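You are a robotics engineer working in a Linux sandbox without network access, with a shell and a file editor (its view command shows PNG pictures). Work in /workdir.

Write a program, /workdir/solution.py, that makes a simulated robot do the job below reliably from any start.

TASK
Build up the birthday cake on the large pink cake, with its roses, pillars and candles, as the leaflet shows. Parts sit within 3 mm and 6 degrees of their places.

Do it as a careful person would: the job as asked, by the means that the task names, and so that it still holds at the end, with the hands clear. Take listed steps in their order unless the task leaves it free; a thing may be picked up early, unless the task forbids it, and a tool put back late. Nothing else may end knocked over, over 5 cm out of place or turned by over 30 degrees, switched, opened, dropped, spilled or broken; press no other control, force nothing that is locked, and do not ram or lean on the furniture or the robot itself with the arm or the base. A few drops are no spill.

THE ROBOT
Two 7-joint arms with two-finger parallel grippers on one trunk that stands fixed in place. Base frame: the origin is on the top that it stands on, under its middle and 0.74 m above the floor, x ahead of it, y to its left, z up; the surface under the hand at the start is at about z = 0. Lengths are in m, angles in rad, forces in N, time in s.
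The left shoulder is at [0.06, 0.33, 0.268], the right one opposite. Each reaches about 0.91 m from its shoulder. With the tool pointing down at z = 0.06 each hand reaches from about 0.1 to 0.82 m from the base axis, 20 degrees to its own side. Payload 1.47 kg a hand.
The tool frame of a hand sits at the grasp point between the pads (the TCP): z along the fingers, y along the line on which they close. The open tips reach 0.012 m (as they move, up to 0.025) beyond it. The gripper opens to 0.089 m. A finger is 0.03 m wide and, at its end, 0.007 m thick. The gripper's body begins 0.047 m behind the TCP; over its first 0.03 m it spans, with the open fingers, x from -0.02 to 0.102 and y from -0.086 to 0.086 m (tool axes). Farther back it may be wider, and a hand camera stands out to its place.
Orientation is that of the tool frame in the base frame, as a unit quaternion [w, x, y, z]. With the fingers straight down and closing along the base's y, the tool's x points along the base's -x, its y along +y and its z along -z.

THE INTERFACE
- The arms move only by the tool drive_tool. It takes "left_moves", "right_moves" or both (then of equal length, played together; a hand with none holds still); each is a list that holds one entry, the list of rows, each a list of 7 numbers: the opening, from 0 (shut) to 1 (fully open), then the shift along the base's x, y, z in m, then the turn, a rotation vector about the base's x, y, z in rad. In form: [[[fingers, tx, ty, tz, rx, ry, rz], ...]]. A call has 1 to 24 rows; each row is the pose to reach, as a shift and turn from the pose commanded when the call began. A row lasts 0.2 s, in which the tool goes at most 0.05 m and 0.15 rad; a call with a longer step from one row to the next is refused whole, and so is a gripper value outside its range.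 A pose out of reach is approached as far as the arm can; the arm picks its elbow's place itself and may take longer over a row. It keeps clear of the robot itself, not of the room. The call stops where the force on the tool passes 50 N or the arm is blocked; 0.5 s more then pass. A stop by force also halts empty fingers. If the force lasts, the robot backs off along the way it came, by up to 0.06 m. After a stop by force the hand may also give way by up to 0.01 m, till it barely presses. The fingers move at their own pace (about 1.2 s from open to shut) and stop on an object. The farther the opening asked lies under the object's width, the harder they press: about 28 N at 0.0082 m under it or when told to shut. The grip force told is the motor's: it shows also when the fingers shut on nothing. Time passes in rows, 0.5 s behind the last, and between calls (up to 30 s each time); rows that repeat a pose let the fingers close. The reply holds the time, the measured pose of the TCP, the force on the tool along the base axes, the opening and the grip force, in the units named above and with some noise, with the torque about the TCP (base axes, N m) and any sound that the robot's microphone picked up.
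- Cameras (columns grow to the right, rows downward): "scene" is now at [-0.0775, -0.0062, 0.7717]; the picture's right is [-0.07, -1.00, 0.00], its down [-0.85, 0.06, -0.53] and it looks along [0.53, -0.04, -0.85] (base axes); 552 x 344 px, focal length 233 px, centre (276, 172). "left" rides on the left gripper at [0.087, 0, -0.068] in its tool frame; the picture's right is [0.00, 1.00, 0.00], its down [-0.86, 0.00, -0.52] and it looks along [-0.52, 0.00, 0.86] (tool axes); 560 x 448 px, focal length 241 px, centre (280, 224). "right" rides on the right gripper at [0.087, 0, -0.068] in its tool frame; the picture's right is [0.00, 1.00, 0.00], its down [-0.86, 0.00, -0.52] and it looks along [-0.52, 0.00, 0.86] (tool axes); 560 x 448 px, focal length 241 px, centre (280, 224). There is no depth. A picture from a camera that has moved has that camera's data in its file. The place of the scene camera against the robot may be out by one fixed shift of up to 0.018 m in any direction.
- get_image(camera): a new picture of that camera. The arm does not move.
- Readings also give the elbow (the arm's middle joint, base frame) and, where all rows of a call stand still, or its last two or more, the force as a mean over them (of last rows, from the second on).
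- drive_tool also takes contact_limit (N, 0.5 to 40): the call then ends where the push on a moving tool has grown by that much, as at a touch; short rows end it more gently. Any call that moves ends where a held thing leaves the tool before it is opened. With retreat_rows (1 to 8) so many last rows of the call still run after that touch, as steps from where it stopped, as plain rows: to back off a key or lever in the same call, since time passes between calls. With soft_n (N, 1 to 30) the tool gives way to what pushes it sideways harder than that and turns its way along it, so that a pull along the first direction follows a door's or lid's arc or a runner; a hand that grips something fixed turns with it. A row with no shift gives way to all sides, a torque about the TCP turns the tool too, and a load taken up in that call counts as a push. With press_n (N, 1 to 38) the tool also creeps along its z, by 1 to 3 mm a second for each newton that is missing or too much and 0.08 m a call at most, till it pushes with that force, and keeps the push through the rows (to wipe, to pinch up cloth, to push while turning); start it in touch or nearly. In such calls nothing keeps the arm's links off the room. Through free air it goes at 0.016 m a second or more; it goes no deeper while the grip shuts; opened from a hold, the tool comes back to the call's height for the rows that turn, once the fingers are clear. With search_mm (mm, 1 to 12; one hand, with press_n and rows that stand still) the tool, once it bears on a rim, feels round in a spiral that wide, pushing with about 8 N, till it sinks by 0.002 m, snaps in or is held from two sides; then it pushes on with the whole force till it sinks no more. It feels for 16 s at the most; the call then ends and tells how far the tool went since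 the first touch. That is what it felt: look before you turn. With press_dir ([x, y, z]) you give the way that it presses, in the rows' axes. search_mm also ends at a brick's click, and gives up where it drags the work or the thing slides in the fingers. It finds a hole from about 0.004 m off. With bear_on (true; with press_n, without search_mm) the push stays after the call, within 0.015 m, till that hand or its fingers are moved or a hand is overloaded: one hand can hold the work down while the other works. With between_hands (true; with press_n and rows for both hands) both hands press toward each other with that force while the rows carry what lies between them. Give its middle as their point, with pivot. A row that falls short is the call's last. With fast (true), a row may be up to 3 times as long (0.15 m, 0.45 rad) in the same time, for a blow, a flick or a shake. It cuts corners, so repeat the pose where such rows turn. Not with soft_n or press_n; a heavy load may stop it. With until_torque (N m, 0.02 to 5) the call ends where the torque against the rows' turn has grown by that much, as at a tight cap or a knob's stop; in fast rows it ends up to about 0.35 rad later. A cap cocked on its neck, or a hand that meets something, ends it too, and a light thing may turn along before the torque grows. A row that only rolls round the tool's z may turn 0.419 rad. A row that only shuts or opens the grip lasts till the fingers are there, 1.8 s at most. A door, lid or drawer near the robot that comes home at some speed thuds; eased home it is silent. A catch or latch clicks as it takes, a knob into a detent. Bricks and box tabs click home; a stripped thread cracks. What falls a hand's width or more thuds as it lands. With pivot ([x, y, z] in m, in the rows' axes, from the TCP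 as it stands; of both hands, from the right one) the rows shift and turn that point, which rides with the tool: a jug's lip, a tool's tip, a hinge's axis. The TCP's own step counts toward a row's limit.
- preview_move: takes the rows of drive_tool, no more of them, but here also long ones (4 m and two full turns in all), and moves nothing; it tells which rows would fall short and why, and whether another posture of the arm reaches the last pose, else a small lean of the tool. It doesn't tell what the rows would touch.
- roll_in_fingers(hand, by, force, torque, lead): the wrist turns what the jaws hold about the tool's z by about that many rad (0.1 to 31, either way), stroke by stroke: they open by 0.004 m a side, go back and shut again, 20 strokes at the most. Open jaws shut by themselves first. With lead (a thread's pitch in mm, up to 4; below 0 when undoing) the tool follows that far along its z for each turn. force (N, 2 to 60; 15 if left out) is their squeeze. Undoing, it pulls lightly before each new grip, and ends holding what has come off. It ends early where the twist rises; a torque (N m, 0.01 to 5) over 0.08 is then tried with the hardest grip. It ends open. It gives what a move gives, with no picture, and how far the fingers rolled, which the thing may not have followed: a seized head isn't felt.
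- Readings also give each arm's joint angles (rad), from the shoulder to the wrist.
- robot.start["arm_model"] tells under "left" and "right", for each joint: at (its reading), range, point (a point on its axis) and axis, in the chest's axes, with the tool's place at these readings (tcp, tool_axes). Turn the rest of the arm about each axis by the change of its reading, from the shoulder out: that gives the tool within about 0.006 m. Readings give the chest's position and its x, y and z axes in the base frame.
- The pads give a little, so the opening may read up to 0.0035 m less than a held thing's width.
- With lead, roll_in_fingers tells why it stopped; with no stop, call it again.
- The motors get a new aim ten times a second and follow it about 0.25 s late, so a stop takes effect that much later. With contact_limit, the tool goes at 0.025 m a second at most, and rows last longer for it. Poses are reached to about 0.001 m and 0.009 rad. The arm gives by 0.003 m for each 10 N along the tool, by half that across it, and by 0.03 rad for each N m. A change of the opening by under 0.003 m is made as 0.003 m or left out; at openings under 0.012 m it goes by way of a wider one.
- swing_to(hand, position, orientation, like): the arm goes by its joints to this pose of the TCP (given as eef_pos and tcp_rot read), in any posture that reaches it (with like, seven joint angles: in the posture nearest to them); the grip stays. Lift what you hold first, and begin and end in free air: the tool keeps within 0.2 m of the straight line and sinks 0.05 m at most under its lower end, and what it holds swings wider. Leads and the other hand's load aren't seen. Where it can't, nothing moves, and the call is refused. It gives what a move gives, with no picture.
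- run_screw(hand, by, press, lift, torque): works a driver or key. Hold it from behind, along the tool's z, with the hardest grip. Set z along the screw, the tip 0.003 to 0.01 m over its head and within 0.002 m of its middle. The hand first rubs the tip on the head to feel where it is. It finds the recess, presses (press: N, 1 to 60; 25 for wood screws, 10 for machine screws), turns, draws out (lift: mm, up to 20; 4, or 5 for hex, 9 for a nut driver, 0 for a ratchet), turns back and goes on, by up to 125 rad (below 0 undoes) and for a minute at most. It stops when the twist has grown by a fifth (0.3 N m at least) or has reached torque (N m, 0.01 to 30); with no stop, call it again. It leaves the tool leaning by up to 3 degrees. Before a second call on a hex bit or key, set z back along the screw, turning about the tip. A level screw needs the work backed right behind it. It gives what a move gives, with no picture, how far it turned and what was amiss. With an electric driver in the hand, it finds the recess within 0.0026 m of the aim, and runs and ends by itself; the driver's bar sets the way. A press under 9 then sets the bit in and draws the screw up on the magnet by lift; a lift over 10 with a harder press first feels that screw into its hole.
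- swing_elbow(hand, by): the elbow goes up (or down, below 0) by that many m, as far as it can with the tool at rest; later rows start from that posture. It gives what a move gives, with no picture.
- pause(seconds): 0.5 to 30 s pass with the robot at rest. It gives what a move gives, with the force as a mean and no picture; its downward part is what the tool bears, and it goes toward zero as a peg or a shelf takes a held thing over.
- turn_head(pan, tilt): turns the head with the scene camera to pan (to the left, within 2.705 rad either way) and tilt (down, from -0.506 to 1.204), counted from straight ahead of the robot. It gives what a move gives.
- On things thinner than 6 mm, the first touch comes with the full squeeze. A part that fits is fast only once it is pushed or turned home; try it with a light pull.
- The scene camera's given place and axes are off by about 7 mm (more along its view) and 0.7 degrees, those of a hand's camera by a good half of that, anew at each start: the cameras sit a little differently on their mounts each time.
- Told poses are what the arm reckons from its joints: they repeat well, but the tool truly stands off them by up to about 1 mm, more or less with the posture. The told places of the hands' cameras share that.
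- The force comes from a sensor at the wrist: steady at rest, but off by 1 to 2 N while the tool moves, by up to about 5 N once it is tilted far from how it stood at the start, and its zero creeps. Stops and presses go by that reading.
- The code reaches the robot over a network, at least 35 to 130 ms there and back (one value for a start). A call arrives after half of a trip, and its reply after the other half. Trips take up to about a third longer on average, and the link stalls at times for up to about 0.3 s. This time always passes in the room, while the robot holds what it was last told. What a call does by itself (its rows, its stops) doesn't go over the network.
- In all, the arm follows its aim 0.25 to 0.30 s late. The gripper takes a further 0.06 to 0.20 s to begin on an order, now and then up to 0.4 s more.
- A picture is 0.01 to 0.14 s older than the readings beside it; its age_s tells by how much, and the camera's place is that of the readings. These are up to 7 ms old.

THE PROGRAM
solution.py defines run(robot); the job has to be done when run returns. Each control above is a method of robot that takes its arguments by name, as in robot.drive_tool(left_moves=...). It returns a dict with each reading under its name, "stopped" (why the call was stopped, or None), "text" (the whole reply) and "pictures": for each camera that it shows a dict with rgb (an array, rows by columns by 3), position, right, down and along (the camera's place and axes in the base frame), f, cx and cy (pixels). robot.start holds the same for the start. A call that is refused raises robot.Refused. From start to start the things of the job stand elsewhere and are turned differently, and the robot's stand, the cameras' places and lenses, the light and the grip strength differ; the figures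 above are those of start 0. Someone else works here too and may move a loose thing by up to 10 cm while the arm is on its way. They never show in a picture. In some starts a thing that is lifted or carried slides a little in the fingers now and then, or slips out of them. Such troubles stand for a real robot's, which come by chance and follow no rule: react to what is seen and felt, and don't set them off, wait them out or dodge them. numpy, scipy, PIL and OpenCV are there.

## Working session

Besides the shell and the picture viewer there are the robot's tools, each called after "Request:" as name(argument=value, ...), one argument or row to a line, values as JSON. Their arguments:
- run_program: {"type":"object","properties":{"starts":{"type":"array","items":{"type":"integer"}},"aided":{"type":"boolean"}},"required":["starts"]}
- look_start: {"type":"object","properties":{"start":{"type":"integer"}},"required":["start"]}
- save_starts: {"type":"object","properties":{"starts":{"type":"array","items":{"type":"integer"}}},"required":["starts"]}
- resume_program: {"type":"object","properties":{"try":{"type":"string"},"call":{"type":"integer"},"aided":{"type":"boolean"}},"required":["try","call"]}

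Start 0 reads:
clock: 0.0
left_eef_pos: [0.35, 0.1758, 0.3538]
left_tcp_rot: [0.0, -0.001, 1.0, 0.0]
left_force: [0.0, 0.0, 0.0]
left_wrist_torque: [0.0, 0.0, 0.0]
left_opening: 0.0888
left_finger_force: 0.1
left_joint angles: [1.059, -0.564, -0.41, 2.145, -0.215, 1.522, -2.423]
left_elbow: [0.0211, 0.4412, 0.541]
right_eef_pos: [0.4326, -0.1646, 0.2901]
right_tcp_rot: [0.0, 0.0, 1.0, 0.0]
right_force: [0.0, 0.0, 0.0]
right_wrist_torque: [0.0, 0.0, 0.0]
right_opening: 0.0888
right_finger_force: 0.1
right_joint angles: [1.393, -0.38, -0.836, 2.103, -0.29, 1.311, -2.471]
right_elbow: [0.085, -0.412, 0.5529]
chest position: [0.0, 0.0001, 0.2681]
chest axes: [[1.0, 0.0004, 0.0], [-0.0004, 1.0, 0.0], [0.0, 0.0, 1.0]]
head pan, tilt: [-0.075, 1.012]
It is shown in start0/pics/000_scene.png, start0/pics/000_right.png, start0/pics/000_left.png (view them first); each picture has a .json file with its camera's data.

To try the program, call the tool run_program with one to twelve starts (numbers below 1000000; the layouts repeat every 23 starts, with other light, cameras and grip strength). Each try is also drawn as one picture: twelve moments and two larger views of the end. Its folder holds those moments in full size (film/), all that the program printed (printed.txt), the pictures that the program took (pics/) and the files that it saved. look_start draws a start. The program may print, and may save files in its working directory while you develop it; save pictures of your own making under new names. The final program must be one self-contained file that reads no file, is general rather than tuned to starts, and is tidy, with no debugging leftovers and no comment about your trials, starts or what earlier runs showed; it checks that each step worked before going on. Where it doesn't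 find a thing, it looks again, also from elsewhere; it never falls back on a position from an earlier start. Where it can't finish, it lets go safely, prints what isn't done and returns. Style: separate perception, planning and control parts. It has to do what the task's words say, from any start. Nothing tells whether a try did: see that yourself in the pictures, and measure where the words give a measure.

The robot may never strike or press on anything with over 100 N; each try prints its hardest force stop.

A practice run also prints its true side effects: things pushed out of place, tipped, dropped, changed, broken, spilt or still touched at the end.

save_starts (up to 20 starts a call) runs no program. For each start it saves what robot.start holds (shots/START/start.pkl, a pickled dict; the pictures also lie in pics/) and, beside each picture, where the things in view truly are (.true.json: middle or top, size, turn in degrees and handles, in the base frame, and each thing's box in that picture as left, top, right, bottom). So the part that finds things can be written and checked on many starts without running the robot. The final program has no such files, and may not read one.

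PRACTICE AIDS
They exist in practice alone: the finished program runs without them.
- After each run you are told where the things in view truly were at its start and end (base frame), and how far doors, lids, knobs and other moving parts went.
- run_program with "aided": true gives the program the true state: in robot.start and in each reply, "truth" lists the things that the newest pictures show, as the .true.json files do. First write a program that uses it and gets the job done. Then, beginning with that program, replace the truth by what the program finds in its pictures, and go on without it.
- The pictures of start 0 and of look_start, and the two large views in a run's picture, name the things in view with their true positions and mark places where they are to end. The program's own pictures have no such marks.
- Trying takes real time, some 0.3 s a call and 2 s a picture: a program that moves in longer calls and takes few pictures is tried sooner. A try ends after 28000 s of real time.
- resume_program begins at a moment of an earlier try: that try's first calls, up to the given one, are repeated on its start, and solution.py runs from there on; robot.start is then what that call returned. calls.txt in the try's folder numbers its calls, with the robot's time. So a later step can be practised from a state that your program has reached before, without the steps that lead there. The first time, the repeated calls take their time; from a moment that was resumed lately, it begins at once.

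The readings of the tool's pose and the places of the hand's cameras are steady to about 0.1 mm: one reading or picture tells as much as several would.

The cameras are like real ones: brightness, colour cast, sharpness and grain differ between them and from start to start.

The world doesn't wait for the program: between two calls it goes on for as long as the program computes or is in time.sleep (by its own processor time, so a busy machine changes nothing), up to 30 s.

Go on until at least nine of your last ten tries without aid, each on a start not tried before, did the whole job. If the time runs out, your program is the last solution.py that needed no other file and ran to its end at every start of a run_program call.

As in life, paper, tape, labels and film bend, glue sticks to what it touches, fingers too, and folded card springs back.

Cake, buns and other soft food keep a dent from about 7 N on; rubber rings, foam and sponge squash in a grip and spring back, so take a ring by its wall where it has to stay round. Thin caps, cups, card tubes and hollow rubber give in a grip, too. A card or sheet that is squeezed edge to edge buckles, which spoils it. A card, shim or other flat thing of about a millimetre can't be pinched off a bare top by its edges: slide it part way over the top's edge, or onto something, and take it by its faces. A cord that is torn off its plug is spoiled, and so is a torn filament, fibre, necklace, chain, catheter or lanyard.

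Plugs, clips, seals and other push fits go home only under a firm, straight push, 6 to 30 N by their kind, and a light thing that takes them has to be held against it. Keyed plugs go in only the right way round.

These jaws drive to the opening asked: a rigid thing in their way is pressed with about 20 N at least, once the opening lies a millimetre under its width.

```bash
cd /workdir; ls -laR . | head -50; cat start0/pics/*.json; nproc; free -g; python3 -V; pip list 2>/dev/null
```

```text
.:
total 16
drwxr-xr-x  4 agent agent 4096 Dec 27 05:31 .
drwxr-xr-x 22 root  root  4096 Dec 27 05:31 ..
drwxr-xr-x  2 agent agent 4096 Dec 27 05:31 pics
drwxr-xr-x  3 agent agent 4096 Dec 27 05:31 start0

./pics:
total 8
drwxr-xr-x 2 agent agent 4096 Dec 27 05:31 .
drwxr-xr-x 4 agent agent 4096 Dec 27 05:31 ..

./start0:
total 12
drwxr-xr-x 3 agent agent 4096 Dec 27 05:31 .
drwxr-xr-x 4 agent agent 4096 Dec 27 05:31 ..
drwxr-xr-x 2 agent agent 4096 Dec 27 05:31 pics

./start0/pics:
total 1020
drwxr-xr-x 2 agent agent   4096 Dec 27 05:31 .
drwxr-xr-x 3 agent agent   4096 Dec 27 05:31 ..
-rw-r--r-- 1 agent agent    197 Jan  1  1970 000_left.json
-rw-r--r-- 1 agent agent 419311 Jan  1  1970 000_left.png
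-rw-r--r-- 1 agent agent    193 Jan  1  1970 000_right.json
-rw-r--r-- 1 agent agent 329794 Jan  1  1970 000_right.png
-rw-r--r-- 1 agent agent    201 Jan  1  1970 000_scene.json
-rw-r--r-- 1 agent agent 270317 Jan  1  1970 000_scene.png
{"position": [0.2639, 0.1762, 0.4217], "right": [-0.0006, 1.0, -0.0018], "down": [0.8558, 0.0014, 0.5174], "along": [0.5174, -0.0013, -0.8558], "f": 240.7, "cx": 280.0, "cy": 224.0, "age_s": 0.038}{"position": [0.3458, -0.1637, 0.3575], "right": [0.0, 1.0, -0.0015], "down": [0.8558, 0.0007, 0.5172], "along": [0.5172, -0.0012, -0.8558], "f": 240.7, "cx": 280.0, "cy": 224.0, "age_s": 0.03}{"position": [-0.0775, -0.0062, 0.7717], "right": [-0.0747, -0.9972, 0.0], "down": [-0.8459, 0.0633, -0.5296], "along": [0.5281, -0.0395, -0.8483], "f": 233.4, "cx": 276.0, "cy": 172.0, "age_s": 0.052}2
               total        used        free      shared  buff/cache   available
Mem:               3           0           3           0           0           3
Swap:              0           0           0
Python 3.13.15
```

View /workdir/start0/pics/000_scene.png

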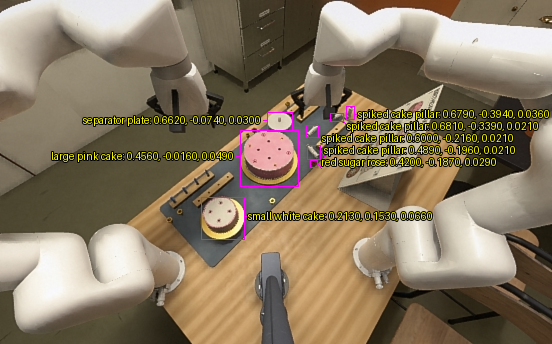

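View /workdir/start0/pics/000_right.png

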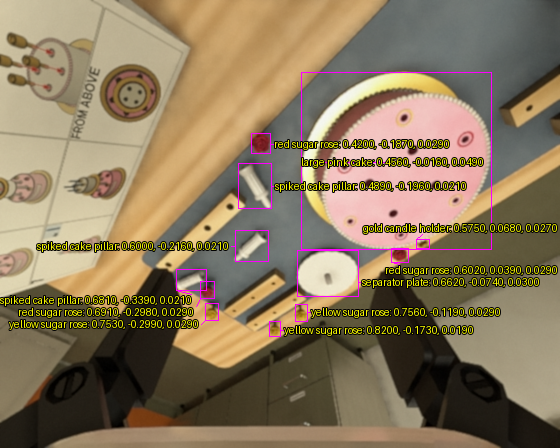

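View /workdir/start0/pics/000_left.png

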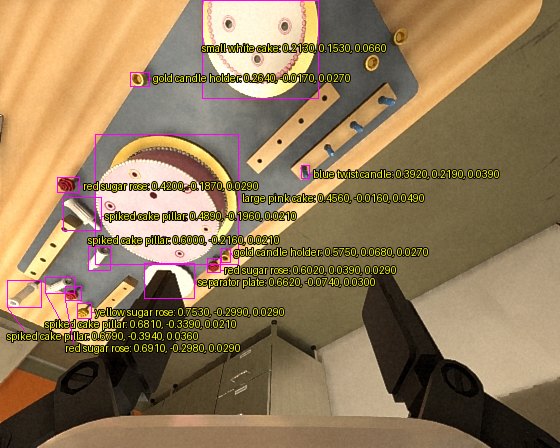

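Request:
save_starts(
  starts=[0,1,2,3,4,5,6,7,8,9,10,11,12,13,14,15,16,17,18,19],
)

```text
shots/0: start.pkl, pics/000_scene.true.json, pics/000_right.true.json, pics/000_left.true.json
shots/1: start.pkl, pics/000_scene.true.json, pics/000_right.true.json, pics/000_left.true.json
shots/2: start.pkl, pics/000_scene.true.json, pics/000_right.true.json, pics/000_left.true.json
shots/3: start.pkl, pics/000_scene.true.json, pics/000_right.true.json, pics/000_left.true.json
shots/4: start.pkl, pics/000_scene.true.json, pics/000_right.true.json, pics/000_left.true.json
shots/5: start.pkl, pics/000_scene.true.json, pics/000_right.true.json, pics/000_left.true.json
shots/6: start.pkl, pics/000_scene.true.json, pics/000_right.true.json, pics/000_left.true.json
shots/7: start.pkl, pics/000_scene.true.json, pics/000_right.true.json, pics/000_left.true.json
shots/8: start.pkl, pics/000_scene.true.json, pics/000_right.true.json, pics/000_left.true.json
shots/9: start.pkl, pics/000_scene.true.json, pics/000_right.true.json, pics/000_left.true.json
shots/10: start.pkl, pics/000_scene.true.json, pics/000_right.true.json, pics/000_left.true.json
shots/11: start.pkl, pics/000_scene.true.json, pics/000_right.true.json, pics/000_left.true.json
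shots/12: start.pkl, pics/000_scene.true.json, pics/000_right.true.json, pics/000_left.true.json
shots/13: start.pkl, pics/000_scene.true.json, pics/000_right.true.json, pics/000_left.true.json
shots/14: start.pkl, pics/000_scene.true.json, pics/000_right.true.json, pics/000_left.true.json
shots/15: start.pkl, pics/000_scene.true.json, pics/000_right.true.json, pics/000_left.true.json
shots/16: start.pkl, pics/000_scene.true.json, pics/000_right.true.json, pics/000_left.true.json
shots/17: start.pkl, pics/000_scene.true.json, pics/000_right.true.json, pics/000_left.true.json
shots/18: start.pkl, pics/000_scene.true.json, pics/000_right.true.json, pics/000_left.true.json
shots/19: start.pkl, pics/000_scene.true.json, pics/000_right.true.json, pics/000_left.true.json
```

Request:
look_start(
  start=1,
)

```text
clock: 0.0
left_eef_pos: [0.4139, 0.2074, 0.279]
left_tcp_rot: [0.001, 0.0, 1.0, 0.001]
left_force: [0.0, 0.0, 0.0]
left_wrist_torque: [0.0, 0.0, 0.0]
left_opening: 0.089
left_finger_force: 0.0
left_joint angles: [1.295, -0.529, -0.787, 2.227, -0.38, 1.323, -2.463]
left_elbow: [0.0639, 0.4521, 0.5401]
right_eef_pos: [0.3719, -0.1232, 0.3335]
right_tcp_rot: [0.0, 0.0, 1.0, 0.001]
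right_force: [0.0, 0.0, 0.0]
right_wrist_torque: [0.0, 0.0, 0.0]
right_opening: 0.089
right_finger_force: 0.0
right_joint angles: [0.935, -0.374, -0.286, 2.093, -0.105, 1.408, -2.456]
right_elbow: [0.036, -0.3869, 0.5591]
chest position: [-0.0, -0.0002, 0.2679]
chest axes: [[1.0, 0.0004, 0.0], [-0.0004, 1.0, 0.0], [0.0, 0.0, 1.0]]
head pan, tilt: [0.052, 1.018]
pictures: runs/002_start1/pics/000_scene.png, runs/002_start1/pics/000_right.png, runs/002_start1/pics/000_left.png
```

```bash
cd /workdir; python3 -c "
import json
for c in ['scene','left','right']:
    d=json.load(open(f'shots/0/pics/000_{c}.true.json'))
    print(c,type(d))
    for x in (d if isinstance(d,list) else d.items()): print(x)
import pickle
s=pickle.load(open('shots/0/start.pkl','rb'))
for k,v in s.items():
    if k!='pictures': print(k,v)
print({k:{a:(b if a!='rgb' else b.shape) for a,b in v.items()} for k,v in s['pictures'].items()})
"; python3 -c "
import numpy,scipy,cv2,PIL;print(numpy.__version__,scipy.__version__,cv2.__version__,PIL.__version__)
import importlib
for m in ['torch','sklearn','matplotlib','mujoco','numba','skimage']:
    try: importlib.import_module(m);print(m,'yes')
    except Exception as e: print(m,'no')
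"; which gcc g++ cc
```

```text
scene <class 'dict'>
('time_s', 0.0)
('things', [{'name': 'large pink cake', 'centre': [0.456, -0.016, 0.049], 'size': [0.23, 0.23, 0.077], 'yaw': 134.0, 'tilt': 0, 'foot_top_z': [0.01, 0.087], 'box': [240, 130, 298, 186]}, {'name': 'spiked cake pillar', 'centre': [0.681, -0.339, 0.021], 'size': [0.023, 0.023, 0.072], 'yaw': 29.0, 'tilt': 91, 'foot_top_z': [0.006, 0.037], 'box': [330, 113, 343, 121]}, {'name': 'spiked cake pillar', 'centre': [0.679, -0.394, 0.036], 'size': [0.023, 0.023, 0.072], 'yaw': 171.0, 'tilt': 0, 'foot_top_z': [0.0, 0.072], 'box': [346, 106, 354, 119]}, {'name': 'spiked cake pillar', 'centre': [0.6, -0.216, 0.021], 'size': [0.023, 0.023, 0.072], 'yaw': -135.0, 'tilt': 91, 'foot_top_z': [0.006, 0.037], 'box': [306, 125, 318, 137]}, {'name': 'spiked cake pillar', 'centre': [0.489, -0.196, 0.021], 'size': [0.023, 0.023, 0.072], 'yaw': -62.0, 'tilt': 91, 'foot_top_z': [0.006, 0.037], 'box': [307, 145, 320, 159]}, {'name': 'red sugar rose', 'centre': [0.602, 0.039, 0.029], 'size': [0.023, 0.022, 0.037], 'yaw': -90.0, 'tilt': 0, 'foot_top_z': [0.01, 0.047]}, {'name': 'yellow sugar rose', 'centre': [0.756, -0.119, 0.029], 'size': [0.023, 0.022, 0.037], 'yaw': -81.0, 'tilt': 0, 'foot_top_z': [0.01, 0.047]}, {'name': 'red sugar rose', 'centre': [0.691, -0.298, 0.029], 'size': [0.023, 0.022, 0.037], 'yaw': -112.0, 'tilt': 0, 'foot_top_z': [0.01, 0.047]}, {'name': 'yellow sugar rose', 'centre': [0.753, -0.299, 0.029], 'size': [0.023, 0.022, 0.037], 'yaw': -87.0, 'tilt': 0, 'foot_top_z': [0.01, 0.047]}, {'name': 'red sugar rose', 'centre': [0.42, -0.187, 0.029], 'size': [0.023, 0.022, 0.037], 'yaw': -119.0, 'tilt': 0, 'foot_top_z': [0.01, 0.047], 'box': [310, 160, 317, 167]}, {'name': 'yellow sugar rose', 'centre': [0.82, -0.173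, 0.019], 'size': [0.023, 0.022, 0.037], 'yaw': 124.0, 'tilt': 0, 'foot_top_z': [0.0, 0.037]}, {'name': 'separator plate', 'centre': [0.662, -0.074, 0.03], 'size': [0.112, 0.112, 0.039], 'yaw': 43.0, 'tilt': 0, 'foot_top_z': [0.01, 0.049], 'box': [267, 112, 292, 131]}, {'name': 'small white cake', 'centre': [0.213, 0.153, 0.066], 'size': [0.144, 0.144, 0.055], 'yaw': 134.0, 'tilt': 0, 'foot_top_z': [0.038, 0.093], 'box': [201, 197, 244, 239]}, {'name': 'gold candle holder', 'centre': [0.575, 0.068, 0.027], 'size': [0.017, 0.017, 0.033], 'yaw': 122.0, 'tilt': 0, 'foot_top_z': [0.01, 0.043]}, {'name': 'blue twist candle', 'centre': [0.392, 0.219, 0.039], 'size': [0.009, 0.009, 0.057], 'yaw': 134.0, 'tilt': 0, 'foot_top_z': [0.01, 0.067]}, {'name': 'gold candle holder', 'centre': [0.264, -0.017, 0.027], 'size': [0.017, 0.017, 0.033], 'yaw': -87.0, 'tilt': 0, 'foot_top_z': [0.01, 0.043]}])
left <class 'dict'>
('time_s', 0.0)
('things', [{'name': 'large pink cake', 'centre': [0.456, -0.016, 0.049], 'size': [0.23, 0.23, 0.077], 'yaw': 134.0, 'tilt': 0, 'foot_top_z': [0.01, 0.087], 'box': [95, 134, 238, 264]}, {'name': 'spiked cake pillar', 'centre': [0.681, -0.339, 0.021], 'size': [0.023, 0.023, 0.072], 'yaw': 29.0, 'tilt': 91, 'foot_top_z': [0.006, 0.037], 'box': [45, 277, 74, 293]}, {'name': 'spiked cake pillar', 'centre': [0.679, -0.394, 0.036], 'size': [0.023, 0.023, 0.072], 'yaw': 171.0, 'tilt': 0, 'foot_top_z': [0.0, 0.072], 'box': [7, 280, 41, 307]}, {'name': 'spiked cake pillar', 'centre': [0.6, -0.216, 0.021], 'size': [0.023, 0.023, 0.072], 'yaw': -135.0, 'tilt': 91, 'foot_top_z': [0.006, 0.037], 'box': [88, 246, 110, 270]}, {'name': 'spiked cake pillar', 'centre': [0.489, -0.196, 0.021], 'size': [0.023, 0.023, 0.072], 'yaw': -62.0, 'tilt': 91, 'foot_top_z': [0.006, 0.037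], 'box': [63, 197, 101, 230]}, {'name': 'red sugar rose', 'centre': [0.602, 0.039, 0.029], 'size': [0.023, 0.022, 0.037], 'yaw': -90.0, 'tilt': 0, 'foot_top_z': [0.01, 0.047], 'box': [207, 258, 220, 272]}, {'name': 'yellow sugar rose', 'centre': [0.756, -0.119, 0.029], 'size': [0.023, 0.022, 0.037], 'yaw': -81.0, 'tilt': 0, 'foot_top_z': [0.01, 0.047]}, {'name': 'red sugar rose', 'centre': [0.691, -0.298, 0.029], 'size': [0.023, 0.022, 0.037], 'yaw': -112.0, 'tilt': 0, 'foot_top_z': [0.01, 0.047], 'box': [65, 286, 81, 300]}, {'name': 'yellow sugar rose', 'centre': [0.753, -0.299, 0.029], 'size': [0.023, 0.022, 0.037], 'yaw': -87.0, 'tilt': 0, 'foot_top_z': [0.01, 0.047], 'box': [77, 303, 91, 318]}, {'name': 'red sugar rose', 'centre': [0.42, -0.187, 0.029], 'size': [0.023, 0.022, 0.037], 'yaw': -119.0, 'tilt': 0, 'foot_top_z': [0.01, 0.047], 'box': [57, 177, 79, 192]}, {'name': 'yellow sugar rose', 'centre': [0.82, -0.173, 0.019], 'size': [0.023, 0.022, 0.037], 'yaw': 124.0, 'tilt': 0, 'foot_top_z': [0.0, 0.037]}, {'name': 'separator plate', 'centre': [0.662, -0.074, 0.03], 'size': [0.112, 0.112, 0.039], 'yaw': 43.0, 'tilt': 0, 'foot_top_z': [0.01, 0.049], 'box': [144, 263, 194, 298]}, {'name': 'small white cake', 'centre': [0.213, 0.153, 0.066], 'size': [0.144, 0.144, 0.055], 'yaw': 134.0, 'tilt': 0, 'foot_top_z': [0.038, 0.093], 'box': [202, 0, 318, 98]}, {'name': 'gold candle holder', 'centre': [0.575, 0.068, 0.027], 'size': [0.017, 0.017, 0.033], 'yaw': 122.0, 'tilt': 0, 'foot_top_z': [0.01, 0.043], 'box': [221, 248, 230, 262]}, {'name': 'blue twist candle', 'centre': [0.392, 0.219, 0.039], 'size': [0.009, 0.009, 0.057], 'yaw': 134.0, 'tilt': 0, 'foot_top_z': [0.01, 0.067], 'box': [301, 165, 309, 178]}, {'name': 'gold candle holder', 'centre': [0.264, -0.017, 0.027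], 'size': [0.017, 0.017, 0.033], 'yaw': -87.0, 'tilt': 0, 'foot_top_z': [0.01, 0.043], 'box': [130, 72, 149, 86]}])
right <class 'dict'>
('time_s', 0.0)
('things', [{'name': 'large pink cake', 'centre': [0.456, -0.016, 0.049], 'size': [0.23, 0.23, 0.077], 'yaw': 134.0, 'tilt': 0, 'foot_top_z': [0.01, 0.087], 'box': [301, 72, 491, 249]}, {'name': 'spiked cake pillar', 'centre': [0.681, -0.339, 0.021], 'size': [0.023, 0.023, 0.072], 'yaw': 29.0, 'tilt': 91, 'foot_top_z': [0.006, 0.037], 'box': [176, 269, 206, 290]}, {'name': 'spiked cake pillar', 'centre': [0.679, -0.394, 0.036], 'size': [0.023, 0.023, 0.072], 'yaw': 171.0, 'tilt': 0, 'foot_top_z': [0.0, 0.072]}, {'name': 'spiked cake pillar', 'centre': [0.6, -0.216, 0.021], 'size': [0.023, 0.023, 0.072], 'yaw': -135.0, 'tilt': 91, 'foot_top_z': [0.006, 0.037], 'box': [235, 230, 268, 261]}, {'name': 'spiked cake pillar', 'centre': [0.489, -0.196, 0.021], 'size': [0.023, 0.023, 0.072], 'yaw': -62.0, 'tilt': 91, 'foot_top_z': [0.006, 0.037], 'box': [238, 163, 271, 208]}, {'name': 'red sugar rose', 'centre': [0.602, 0.039, 0.029], 'size': [0.023, 0.022, 0.037], 'yaw': -90.0, 'tilt': 0, 'foot_top_z': [0.01, 0.047], 'box': [391, 248, 408, 262]}, {'name': 'yellow sugar rose', 'centre': [0.756, -0.119, 0.029], 'size': [0.023, 0.022, 0.037], 'yaw': -81.0, 'tilt': 0, 'foot_top_z': [0.01, 0.047], 'box': [295, 304, 307, 321]}, {'name': 'red sugar rose', 'centre': [0.691, -0.298, 0.029], 'size': [0.023, 0.022, 0.037], 'yaw': -112.0, 'tilt': 0, 'foot_top_z': [0.01, 0.047], 'box': [200, 281, 214, 298]}, {'name': 'yellow sugar rose', 'centre': [0.753, -0.299, 0.029], 'size': [0.023, 0.022, 0.037], 'yaw': -87.0, 'tilt': 0, 'foot_top_z': [0.01, 0.047], 'box': [205, 303, 218, 320]}, {'name': 'red sugar rose', 'centre': [0.42, -0.187, 0.029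], 'size': [0.023, 0.022, 0.037], 'yaw': -119.0, 'tilt': 0, 'foot_top_z': [0.01, 0.047], 'box': [251, 133, 270, 153]}, {'name': 'yellow sugar rose', 'centre': [0.82, -0.173, 0.019], 'size': [0.023, 0.022, 0.037], 'yaw': 124.0, 'tilt': 0, 'foot_top_z': [0.0, 0.037], 'box': [269, 321, 280, 336]}, {'name': 'separator plate', 'centre': [0.662, -0.074, 0.03], 'size': [0.112, 0.112, 0.039], 'yaw': 43.0, 'tilt': 0, 'foot_top_z': [0.01, 0.049], 'box': [297, 250, 358, 296]}, {'name': 'small white cake', 'centre': [0.213, 0.153, 0.066], 'size': [0.144, 0.144, 0.055], 'yaw': 134.0, 'tilt': 0, 'foot_top_z': [0.038, 0.093]}, {'name': 'gold candle holder', 'centre': [0.575, 0.068, 0.027], 'size': [0.017, 0.017, 0.033], 'yaw': 122.0, 'tilt': 0, 'foot_top_z': [0.01, 0.043], 'box': [416, 239, 429, 248]}, {'name': 'blue twist candle', 'centre': [0.392, 0.219, 0.039], 'size': [0.009, 0.009, 0.057], 'yaw': 134.0, 'tilt': 0, 'foot_top_z': [0.01, 0.067]}, {'name': 'gold candle holder', 'centre': [0.264, -0.017, 0.027], 'size': [0.017, 0.017, 0.033], 'yaw': -87.0, 'tilt': 0, 'foot_top_z': [0.01, 0.043]}])
stopped None
text clock: 0.0
left_eef_pos: [0.35, 0.1758, 0.3538]
left_tcp_rot: [0.0, -0.001, 1.0, 0.0]
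left_force: [0.0, 0.0, 0.0]
left_wrist_torque: [0.0, 0.0, 0.0]
left_opening: 0.0888
left_finger_force: 0.1
left_joint angles: [1.059, -0.564, -0.41, 2.145, -0.215, 1.522, -2.423]
left_elbow: [0.0211, 0.4412, 0.541]
right_eef_pos: [0.4326, -0.1646, 0.2901]
right_tcp_rot: [0.0, 0.0, 1.0, 0.0]
right_force: [0.0, 0.0, 0.0]
right_wrist_torque: [0.0, 0.0, 0.0]
right_opening: 0.0888
right_finger_force: 0.1
right_joint angles: [1.393, -0.38, -0.836, 2.103, -0.29, 1.311, -2.471]
right_elbow: [0.085, -0.412, 0.5529]
chest position: [0.0, 0.0001, 0.2681]
chest axes: [[1.0, 0.0004, 0.0], [-0.0004, 1.0, 0.0], [0.0, 0.0, 1.0]]
head pan, tilt: [-0.075, 1.012]
clock 0.0
left_eef_pos [0.35, 0.1758, 0.3538]
left_tcp_rot [0.0, -0.001, 1.0, 0.0]
left_force [0.0, 0.0, 0.0]
left_wrist_torque [0.0, 0.0, 0.0]
left_opening 0.0888
left_finger_force 0.1
left_joint angles [1.059, -0.564, -0.41, 2.145, -0.215, 1.522, -2.423]
left_elbow [0.0211, 0.4412, 0.541]
right_eef_pos [0.4326, -0.1646, 0.2901]
right_tcp_rot [0.0, 0.0, 1.0, 0.0]
right_force [0.0, 0.0, 0.0]
right_wrist_torque [0.0, 0.0, 0.0]
right_opening 0.0888
right_finger_force 0.1
right_joint angles [1.393, -0.38, -0.836, 2.103, -0.29, 1.311, -2.471]
right_elbow [0.085, -0.412, 0.5529]
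chest position [0.0, 0.0001, 0.2681]
chest axes [[1.0, 0.0004, 0.0], [-0.0004, 1.0, 0.0], [0.0, 0.0, 1.0]]
head pan, tilt [-0.075, 1.012]
arm_model {'left': {'at': [1.06011, -0.56322, -0.40945, 2.14536, -0.2145, 1.52193, -2.42217], 'range': [[-3.05433, 3.05433], [-2.02458, 2.05949], [-3.05433, 3.05433], [-0.05236, 3.15905], [-3.05433, 3.05433], [-1.65806, 3.10669], [-3.05433, 3.05433]], 'point': [[0.06, 0.33, 0.0], [0.06, 0.33, 0.0], [-0.0165, 0.4665, 0.2478], [0.0217, 0.4412, 0.2735], [0.2927, 0.2259, 0.3325], [0.2927, 0.2259, 0.3325], [0.3499, 0.1758, 0.2356]], 'axis': [[0.0, 0.0, -1.0], [0.8724, 0.4888, 0.0], [0.261, -0.4658, -0.8455], [0.6358, 0.742, -0.2126], [-0.7516, 0.6579, 0.0484], [0.6586, 0.7525, 0.0], [-0.0003, 0.0003, 1.0]], 'slides': [False, False, False, False, False, False, False], 'tcp': [0.35, 0.1757, 0.0858], 'tool_axes': [[-1.0, -0.0005, -0.0003], [-0.0005, 1.0, -0.0003], [0.0003, -0.0003, -1.0]]}, 'right': {'at': [1.3919, -0.38101, -0.83584, 2.10399, -0.28955, 1.31039, -2.47174], 'range': [[-3.05433, 3.05433], [-2.02458, 2.05949], [-3.05433, 3.05433], [-0.05236, 3.15905], [-3.05433, 3.05433], [-1.65806, 3.10669], [-3.05433, 3.05433]], 'point': [[0.06, -0.33, 0.0], [0.06, -0.33, 0.0], [0.0406, -0.4372, 0.272], [0.0848, -0.412, 0.2851], [0.373, -0.212, 0.2688], [0.373, -0.212, 0.2688], [0.4326, -0.1648, 0.1718]], 'axis': [[0.0, 0.0, 1.0], [-0.984, 0.1779, 0.0], [-0.0661, -0.3658, 0.9283], [-0.5373, 0.797, 0.2758], [0.7577, 0.5998, -0.2572], [-0.6207, 0.7841, -0.0001], [0.0004, 0.0001, -1.0]], 'slides': [False, False, False, False, False, False, False], 'tcp': [0.4327, -0.1648, 0.022], 'tool_axes': [[-1.0, 0.0003, -0.0004], [0.0003, 1.0, 0.0001], [0.0004, 0.0001, -1.0]]}}
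{'scene': {'position': array([-0.0775, -0.0062,  0.7717]), 'right': array([-0.0747, -0.9972,  0.    ]), 'down': array([-0.8459,  0.0633, -0.5296]), 'along': array([ 0.5281, -0.0395, -0.8483]), 'f': 233.4, 'cx': 276.0, 'cy': 172.0, 'age_s': 0.052, 'rgb': (344, 552, 3)}, 'right': {'position': array([ 0.3458, -0.1637,  0.3575]), 'right': array([ 0.    ,  1.    , -0.0015]), 'down': array([8.558e-01, 7.000e-04, 5.172e-01]), 'along': array([ 0.5172, -0.0012, -0.8558]), 'f': 240.7, 'cx': 280.0, 'cy': 224.0, 'age_s': 0.03, 'rgb': (448, 560, 3)}, 'left': {'position': array([0.2639, 0.1762, 0.4217]), 'right': array([-6.0e-04,  1.0e+00, -1.8e-03]), 'down': array([0.8558, 0.0014, 0.5174]), 'along': array([ 0.5174, -0.0013, -0.8558]), 'f': 240.7, 'cx': 280.0, 'cy': 224.0, 'age_s': 0.038, 'rgb': (448, 560, 3)}}
2.3.5 1.16.1 4.12.0 12.3.0
torch no
sklearn no
matplotlib no
mujoco yes
numba no
skimage nowhich: no gcc in (/usr/local/sbin:/usr/local/bin:/usr/sbin:/usr/bin:/sbin:/bin)
which: no g++ in (/usr/local/sbin:/usr/local/bin:/usr/sbin:/usr/bin:/sbin:/bin)
which: no cc in (/usr/local/sbin:/usr/local/bin:/usr/sbin:/usr/bin:/sbin:/bin)
```

View /workdir/runs/002_start1/pics/000_scene.png

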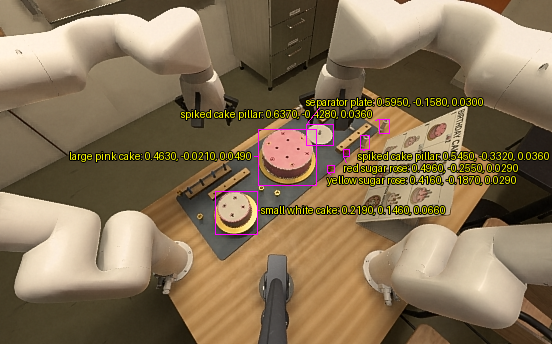

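```bash
cd /workdir; mkdir -p tmp; cat > tmp/mont.py <<'E'
import pickle,numpy as np,cv2,sys
ims=[]
for s in range(20):
    d=pickle.load(open(f'shots/{s}/start.pkl','rb'))
    im=d['pictures']['scene']['rgb'][40:290,100:500].copy()
    cv2.putText(im,str(s),(5,20),0,0.7,(255,255,0),2)
    ims.append(im)
M=np.vstack([np.hstack(ims[i*4:i*4+4]) for i in range(5)])
cv2.imwrite('tmp/m.png',M[:,:,::-1])
E
python3 tmp/mont.py; python3 - <<'E'
import json,collections
for s in range(20):
    th={}
    for c in ['scene','left','right']:
        for t in json.load(open(f'/workdir/shots/{s}/pics/000_{c}.true.json'))['things']:
            th[(t['name'],tuple(t['centre']))]=t
    print('---',s)
    by=collections.defaultdict(list)
    for (n,c),t in th.items(): by[n].append((c,t['yaw'],t['tilt']))
    for n in sorted(by): print('  ',n,len(by[n]),' '.join(f"({c[0]:.2f},{c[1]:.2f},{c[2]:.3f}|{y:.0f},{t})" for c,y,t in by[n]))
    if s>5: break
E
```

```text
--- 0
   blue twist candle 1 (0.39,0.22,0.039|134,0)
   gold candle holder 2 (0.57,0.07,0.027|122,0) (0.26,-0.02,0.027|-87,0)
   large pink cake 1 (0.46,-0.02,0.049|134,0)
   red sugar rose 3 (0.60,0.04,0.029|-90,0) (0.69,-0.30,0.029|-112,0) (0.42,-0.19,0.029|-119,0)
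   separator plate 1 (0.66,-0.07,0.030|43,0)
   small white cake 1 (0.21,0.15,0.066|134,0)
   spiked cake pillar 4 (0.68,-0.34,0.021|29,91) (0.68,-0.39,0.036|171,0) (0.60,-0.22,0.021|-135,91) (0.49,-0.20,0.021|-62,91)
   yellow sugar rose 3 (0.76,-0.12,0.029|-81,0) (0.75,-0.30,0.029|-87,0) (0.82,-0.17,0.019|124,0)
--- 1
   blue twist candle 1 (0.40,0.21,0.039|134,0)
   gold candle holder 2 (0.30,0.01,0.027|143,0) (0.32,0.07,0.027|36,0)
   large pink cake 1 (0.46,-0.02,0.049|134,0)
   red sugar rose 3 (0.85,-0.25,0.019|-64,0) (0.71,-0.30,0.029|82,180) (0.50,-0.26,0.029|-143,0)
   separator plate 1 (0.59,-0.16,0.030|134,0)
   small white cake 1 (0.22,0.15,0.066|134,0)
   spiked cake pillar 4 (0.55,-0.33,0.036|128,0) (0.64,-0.43,0.036|-59,0) (0.77,-0.08,0.011|-137,90) (0.65,-0.28,0.021|132,91)
   yellow sugar rose 3 (0.69,-0.07,0.029|-57,0) (0.75,-0.34,0.019|-157,0) (0.42,-0.19,0.029|101,0)
--- 2
   blue twist candle 1 (0.64,0.36,0.039|88,0)
   gold candle holder 2 (0.65,0.30,0.027|177,0) (0.63,0.25,0.027|-130,0)
   large pink cake 1 (0.46,0.15,0.049|0,0)
   red sugar rose 3 (0.53,-0.15,0.029|17,0) (0.58,-0.17,0.025|-175,43) (0.62,-0.01,0.029|-45,0)
   separator plate 1 (0.51,-0.04,0.030|88,0)
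   small white cake 1 (0.47,0.44,0.066|88,0)
   spiked cake pillar 4 (0.67,-0.21,0.013|110,95) (0.38,-0.00,0.021|103,91) (0.42,-0.15,0.021|175,91) (0.32,-0.07,0.011|-179,90)
   yellow sugar rose 3 (0.61,-0.27,0.029|-80,0) (0.48,-0.15,0.029|-40,0) (0.49,-0.20,0.029|118,0)
--- 3
   blue twist candle 1 (0.39,0.20,0.039|135,0)
   gold candle holder 2 (0.49,0.14,0.027|162,0) (0.18,0.03,0.017|130,0)
   large pink cake 1 (0.46,-0.03,0.049|135,0)
   red sugar rose 3 (0.68,-0.40,0.029|-12,0) (0.76,-0.31,0.029|-71,0) (0.65,-0.01,0.029|141,0)
   separator plate 1 (0.60,-0.17,0.030|135,0)
   small white cake 1 (0.22,0.13,0.066|135,0)
   spiked cake pillar 4 (0.43,-0.24,0.014|-23,78) (0.40,-0.18,0.019|152,87) (0.57,-0.23,0.021|46,91) (0.58,-0.37,0.036|-131,0)
   yellow sugar rose 3 (0.82,-0.17,0.019|-25,0) (0.63,-0.30,0.029|85,0) (0.69,-0.06,0.029|-42,0)
--- 4
   blue twist candle 1 (0.62,0.36,0.039|90,0)
   gold candle holder 2 (0.65,0.22,0.027|166,0) (0.57,0.29,0.027|15,0)
   large pink cake 1 (0.42,0.16,0.049|-90,0)
   red sugar rose 3 (0.60,0.02,0.029|-162,0) (0.44,-0.26,0.029|-82,0) (0.56,-0.28,0.019|152,0)
   separator plate 1 (0.51,-0.04,0.030|90,0)
   small white cake 1 (0.45,0.44,0.066|90,0)
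   spiked cake pillar 4 (0.33,-0.00,0.011|177,90) (0.45,-0.19,0.021|-35,91) (0.37,-0.05,0.046|27,0) (0.61,-0.28,0.036|52,0)
   yellow sugar rose 3 (0.49,-0.17,0.029|-160,180) (0.59,-0.07,0.021|-115,90) (0.65,0.15,0.029|5,0)
--- 5
   blue twist candle 1 (0.40,0.19,0.039|135,0)
   gold candle holder 2 (0.40,0.15,0.027|156,0) (0.27,-0.04,0.027|51,0)
   large pink cake 1 (0.47,-0.04,0.049|135,0)
   red sugar rose 3 (0.73,-0.34,0.029|93,0) (0.68,-0.14,0.021|82,90) (0.69,-0.38,0.029|88,0)
   separator plate 1 (0.60,-0.18,0.030|135,0)
   small white cake 1 (0.22,0.12,0.066|135,0)
   spiked cake pillar 4 (0.65,-0.27,0.022|-107,90) (0.69,-0.07,0.021|37,91) (0.60,-0.26,0.022|-54,86) (0.47,-0.30,0.011|-147,90)
   yellow sugar rose 3 (0.79,-0.14,0.019|7,0) (0.66,-0.43,0.029|159,0) (0.74,-0.29,0.029|-49,0)
--- 6
   blue twist candle 2 (0.62,0.36,0.039|90,0) (0.62,0.41,0.039|90,0)
   gold candle holder 1 (0.36,0.22,0.027|-88,0)
   large pink cake 1 (0.52,0.19,0.049|3,0)
   red sugar rose 3 (0.40,-0.28,0.019|-120,0) (0.43,-0.18,0.029|172,0) (0.61,-0.32,0.011|-12,90)
   separator plate 1 (0.51,-0.04,0.030|90,0)
   small white cake 1 (0.45,0.44,0.066|90,0)
   spiked cake pillar 4 (0.54,-0.34,0.011|108,91) (0.49,-0.13,0.021|53,91) (0.59,-0.25,0.020|-11,95) (0.32,-0.07,0.011|-175,90)
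   yellow sugar rose 3 (0.46,-0.24,0.029|14,0) (0.63,-0.06,0.029|0,0) (0.62,-0.01,0.029|-157,0)
```

View /workdir/tmp/m.png

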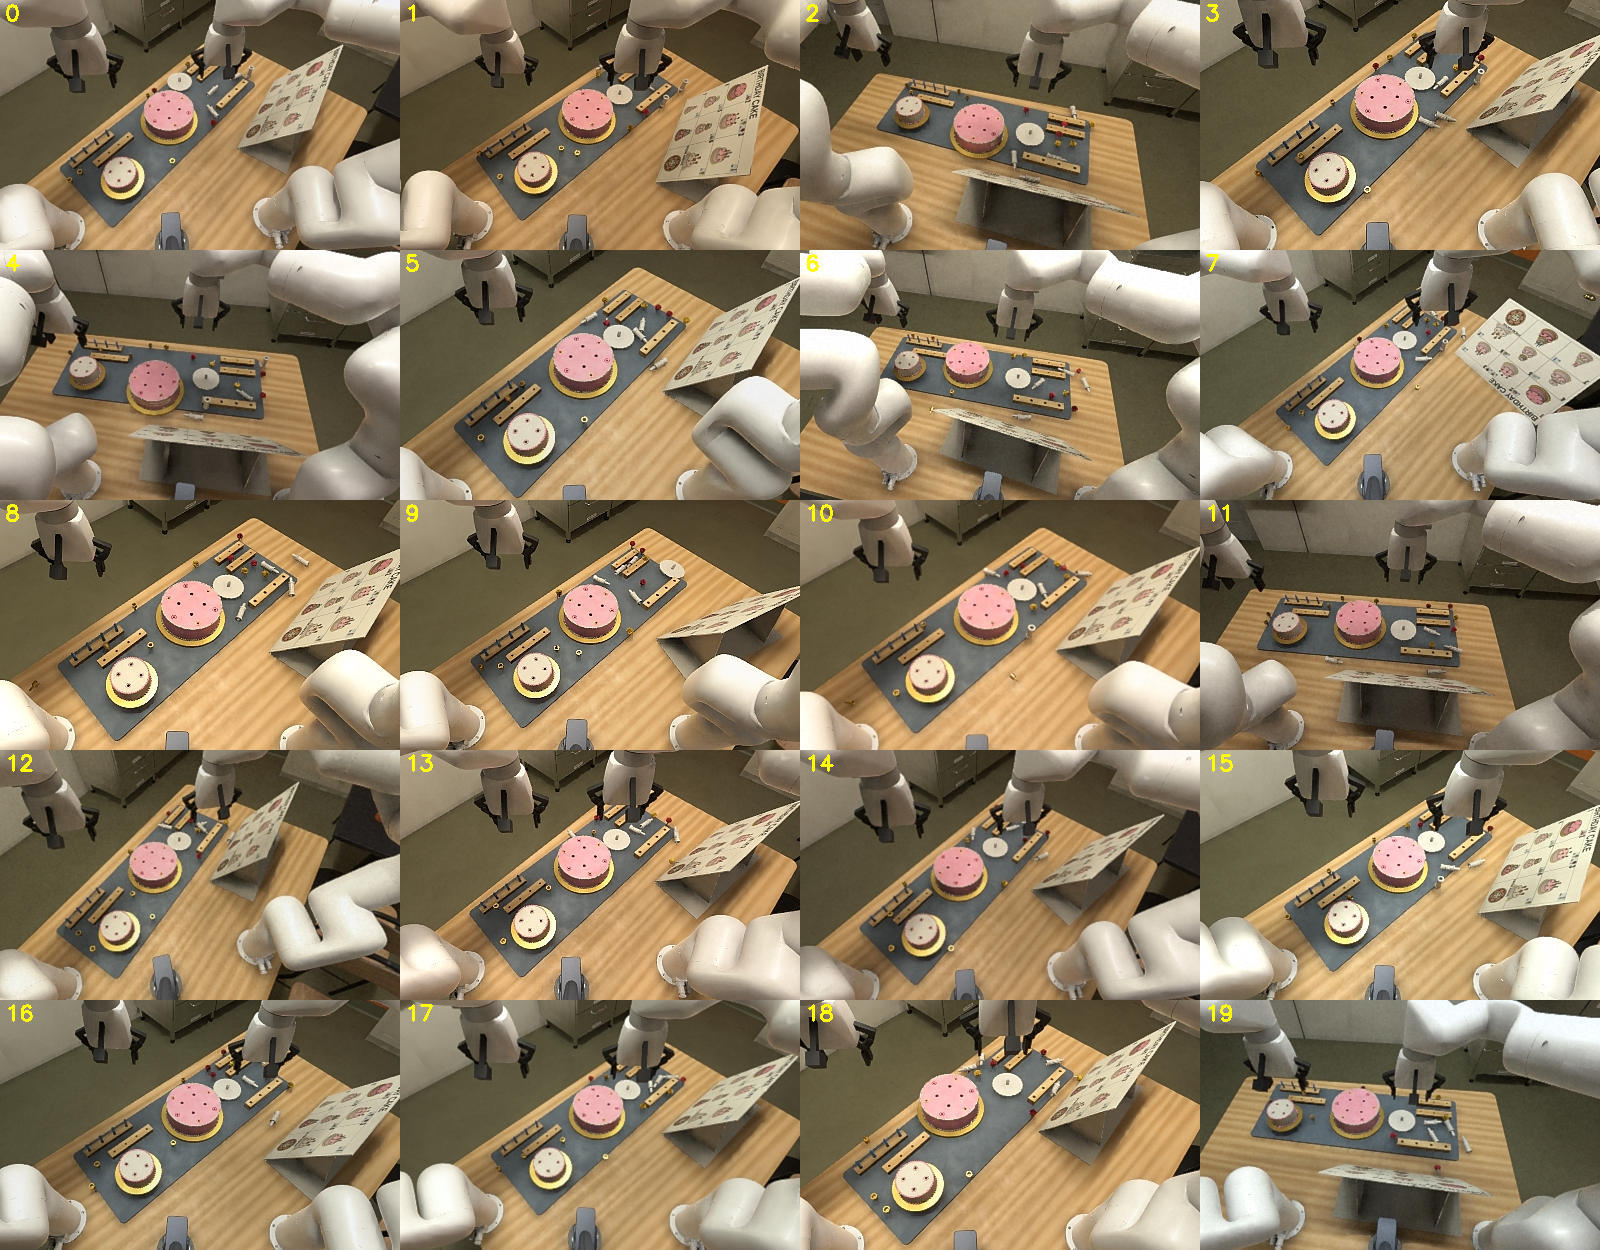

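```bash
cd /workdir; cat > tmp/base.py <<'E'
import numpy as np, cv2, pickle
from scipy.spatial.transform import Rotation as Rot
def q2R(q): return Rot.from_quat([q[1],q[2],q[3],q[0]]).as_matrix()
def R2q(R):
    q=Rot.from_matrix(R).as_quat(); return [q[3],q[0],q[1],q[2]]
def unit(v): v=np.asarray(v,float); return v/np.linalg.norm(v)
CAMP=np.array([0.087,0,-0.068]); CAMR=np.array([[0,1,0],[-0.8558,0,-0.5172],[-0.5172,0,0.8558]]).T
def down(yaw): return Rot.from_euler('z',yaw).as_matrix()@np.diag([-1.,1,-1])
class Bot:
    def __init__(s,robot):
        s.r=robot; s.last=robot.start; s.op={'left':1.,'right':1.}; s.n=0
    def pose(s,h): return np.array(s.last[h+'_eef_pos']),q2R(s.last[h+'_tcp_rot'])
    def move(s,h,p,R=None,op=None,step=0.045,**kw):
        for it in range(6):
            p0,R0=s.pose(h)
            if R is None: R=R0
            if op is not None: s.op[h]=op
            d=np.array(p)-p0; w=Rot.from_matrix(R@R0.T).as_rotvec()
            n=int(max(1,np.ceil(np.linalg.norm(d)/step),np.ceil(np.linalg.norm(w)/0.14)))
            rows=[[s.op[h],*(d*i/n),*(w*i/n)] for i in range(1,min(n,24)+1)]
            s.last=s.r.drive_tool(**{h+'_moves':[[[float(x) for x in r] for r in rows]]},**kw)
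            if n<=24 or s.last['stopped']: break
        p1,R1=s.pose(h)
        print('move',h,np.round(p,3),'err',np.round((p1-p)*1000,1),np.round(np.linalg.norm(Rot.from_matrix(R@R1.T).as_rotvec()),3),s.last['stopped'],list(s.last.get('pictures',{}) or {}))
        return s.last
    def look(s,h,eye,target,up=(0,0,1)):
        z=unit(np.array(target)-eye); x=unit(np.cross(z,up)); y=np.cross(z,x)
        R=np.array([x,y,z]).T@CAMR.T
        s.move(h,np.array(eye)-R@CAMP,R)
    def snap(s,h,name):
        o=s.r.get_image(camera=h); pic=o['pictures'][h]
        pickle.dump({'pic':pic,'truth':o.get('truth'),'pos':s.last.get(h+'_eef_pos'),'rot':s.last.get(h+'_tcp_rot')},open(f'{name}.pkl','wb'))
        cv2.imwrite(f'{name}.png',pic['rgb'][:,:,::-1]); return o
E
cat tmp/base.py > solution.py; cat >> solution.py <<'E'
def run(robot):
    b=Bot(robot)
    print(robot.start.keys())
    print(robot.start.get('truth'))
    b.move('left',[0.3,0.3,0.4])
    print(b.last['text']); print(b.last.keys())
    b.move('right',[0.42,-0.1,0.4])
    for i,(e,t) in enumerate([([0.48,-0.14,0.40],[0.33,-0.33,0.14]),([0.44,-0.2,0.34],[0.33,-0.33,0.14])]):
        R=down(-2.3)
        b.move('right',np.array(e)-R@CAMP,R)
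        o=b.snap('right',f'leaf{i}')
    print(o['text']); print(o.keys())
E
```

```text
(no output)
```

Request:
run_program(
  starts=[0],
  aided=true,
)

```text
start 0: the program ran to its end; ended at 10 s after 6 calls; force stops 0; side effects: none; picture: runs/003_start0/film.png
truly, at the start (base frame, m): large pink cake middle [0.456, -0.016, 0.049], turned 134.0 degrees; spiked cake pillar middle [0.681, -0.339, 0.021], turned 29.0 degrees; spiked cake pillar middle [0.679, -0.394, 0.036], turned 171.0 degrees; spiked cake pillar middle [0.6, -0.216, 0.021], turned -135.0 degrees; spiked cake pillar middle [0.489, -0.196, 0.021], turned -62.0 degrees; red sugar rose middle [0.602, 0.039, 0.029], turned -90.0 degrees; yellow sugar rose middle [0.756, -0.119, 0.029], turned -81.0 degrees; red sugar rose middle [0.691, -0.298, 0.029], turned -112.0 degrees; yellow sugar rose middle [0.753, -0.299, 0.029], turned -87.0 degrees; red sugar rose middle [0.42, -0.187, 0.029], turned -119.0 degrees; yellow sugar rose middle [0.82, -0.173, 0.019], turned 124.0 degrees; separator plate middle [0.662, -0.074, 0.03], turned 43.0 degrees; small white cake middle [0.213, 0.153, 0.066], turned 134.0 degrees; gold candle holder middle [0.575, 0.068, 0.027], turned 122.0 degrees; blue twist candle middle [0.392, 0.219, 0.039], turned 134.0 degrees; gold candle holder middle [0.264, -0.017, 0.027], turned -87.0 degrees
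truly, at the end (base frame, m): large pink cake middle [0.456, -0.016, 0.049], turned 134.0 degrees; spiked cake pillar middle [0.681, -0.339, 0.021], turned 29.0 degrees; spiked cake pillar middle [0.679, -0.394, 0.036], turned 171.0 degrees; spiked cake pillar middle [0.6, -0.216, 0.021], turned -135.0 degrees; spiked cake pillar middle [0.489, -0.196, 0.021], turned -62.0 degrees; red sugar rose middle [0.602, 0.039, 0.029], turned -90.0 degrees; red sugar rose middle [0.691, -0.298, 0.029], turned -112.0 degrees; yellow sugar rose middle [0.753, -0.299, 0.029], turned -87.0 degrees; red sugar rose middle [0.42, -0.187, 0.029], turned -119.0 degrees; separator plate middle [0.662, -0.074, 0.03], turned 43.0 degrees; small white cake middle [0.213, 0.153, 0.066], turned 134.0 degrees; gold candle holder middle [0.575, 0.068, 0.027], turned 122.0 degrees; blue twist candle middle [0.392, 0.219, 0.039], turned 134.0 degrees; gold candle holder middle [0.264, -0.017, 0.027], turned -87.0 degrees; blue twist candle middle [0.357, 0.255, 0.039], turned 134.0 degrees; gold candle holder middle [0.216, 0.329, 0.027], turned -24.0 degrees
p_z': [0.01, 0.047]}, {'name': 'yellow sugar rose', 'centre': [0.82, -0.173, 0.019], 'size': [0.023, 0.022, 0.037], 'yaw': 124.0, 'tilt': 0, 'foot_top_z': [0.0, 0.037]}, {'name': 'separator plate', 'centre': [0.662, -0.074, 0.03], 'size': [0.112, 0.112, 0.039], 'yaw': 43.0, 'tilt': 0, 'foot_top_z': [0.01, 0.049]}, {'name': 'small white cake', 'centre': [0.213, 0.153, 0.066], 'size': [0.144, 0.144, 0.055], 'yaw': 134.0, 'tilt': 0, 'foot_top_z': [0.038, 0.093]}, {'name': 'gold candle holder', 'centre': [0.575, 0.068, 0.027], 'size': [0.017, 0.017, 0.033], 'yaw': 122.0, 'tilt': 0, 'foot_top_z': [0.01, 0.043]}, {'name': 'blue twist candle', 'centre':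 [0.392, 0.219, 0.039], 'size': [0.009, 0.009, 0.057], 'yaw': 134.0, 'tilt': 0, 'foot_top_z': [0.01, 0.067]}, {'name': 'gold candle holder', 'centre': [0.264, -0.017, 0.027], 'size': [0.017, 0.017, 0.033], 'yaw': -87.0, 'tilt': 0, 'foot_top_z': [0.01, 0.043]}]
move left [0.3 0.3 0.4] err [-0.3  0.1 -0.6] 0.005 None []
clock: 1.5
left_eef_pos: [0.2997, 0.3001, 0.3994]
left_tcp_rot: [0.001, 0.0, 1.0, -0.002]
left_force: [0.1, 0.0, 0.5]
left_wrist_torque: [0.02, 0.01, 0.01]
left_opening: 0.0888
left_finger_force: 0.0
left_joint angles: [0.941, -0.88, -0.405, 2.154, -0.316, 1.81, -2.546]
left_elbow: [-0.038, 0.4998, 0.492]
right_eef_pos: [0.4326, -0.1645, 0.29]
right_tcp_rot: [0.0, 0.0, 1.0, 0.0]
right_force: [0.1, 0.1, 0.0]
right_wrist_torque: [-0.01, 0.01, 0.0]
right_opening: 0.0888
right_finger_force: 0.0
right_joint angles: [1.393, -0.38, -0.836, 2.103, -0.29, 1.311, -2.471]
right_elbow: [0.085, -0.412, 0.5529]
left joints allow a turn about the tool's z of: [1.745, -6.283]
chest position: [0.0, 0.0001, 0.2681]
chest axes: [[1.0, 0.0001, 0.0], [-0.0001, 1.0, 0.0], [0.0, 0.0, 1.0]]
head pan, tilt: [-0.075, 1.012]
dict_keys(['stopped', 'text', 'clock', 'left_eef_pos', 'left_tcp_rot', 'left_force', 'left_wrist_torque', 'left_opening', 'left_finger_force', 'left_joint angles', 'left_elbow', 'right_eef_pos', 'right_tcp_rot', 'right_force', 'right_wrist_torque', 'right_opening', 'right_finger_force', 'right_joint angles', 'right_elbow', "left joints allow a turn about the tool's z of", 'chest position', 'chest axes', 'head pan, tilt', 'truth', 'pictures'])
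move right [ 0.42 -0.1   0.4 ] err [ 0.  -0.9 -0.2] 0.0 None []
move right [ 0.422 -0.205  0.332] err [ 0.6  0.7 -0.1] 0.005 None []
move right [ 0.382 -0.265  0.272] err [-0.7  0.1 -0.4] 0.005 None []
taken
dict_keys(['stopped', 'text', 'taken', 'truth', 'pictures'])
```

```bash
cd /workdir; ls -R runs/003_start0; cat runs/003_start0/calls.txt; python3 -c "
import cv2
for i in range(2):
    im=cv2.imread(f'runs/003_start0/leaf{i}.png'); cv2.imwrite(f'tmp/l{i}.png',cv2.resize(im,None,fx=2,fy=2,interpolation=cv2.INTER_CUBIC))"
```

```text
runs/003_start0:
calls.txt
film
film.png
leaf0.pkl
leaf0.png
leaf1.pkl
leaf1.png
pics
printed.txt
solution.py

runs/003_start0/film:
00_0s.png
01_0s.png
02_0s.png
03_8s.png
04_8s.png
05_8s.png
06_8s.png
07_8s.png
08_8s.png
09_10s.png
10_10s.png
11_10s.png

runs/003_start0/pics:
000_left.json
000_left.png
000_right.json
000_right.png
000_scene.json
000_scene.png
005_right.json
005_right.png
007_right.json
007_right.png
1 1.5 s drive_tool
2 3.5 s drive_tool
3 8.4 s drive_tool
4 8.5 s get_image
5 9.8 s drive_tool
6 9.9 s get_image
```

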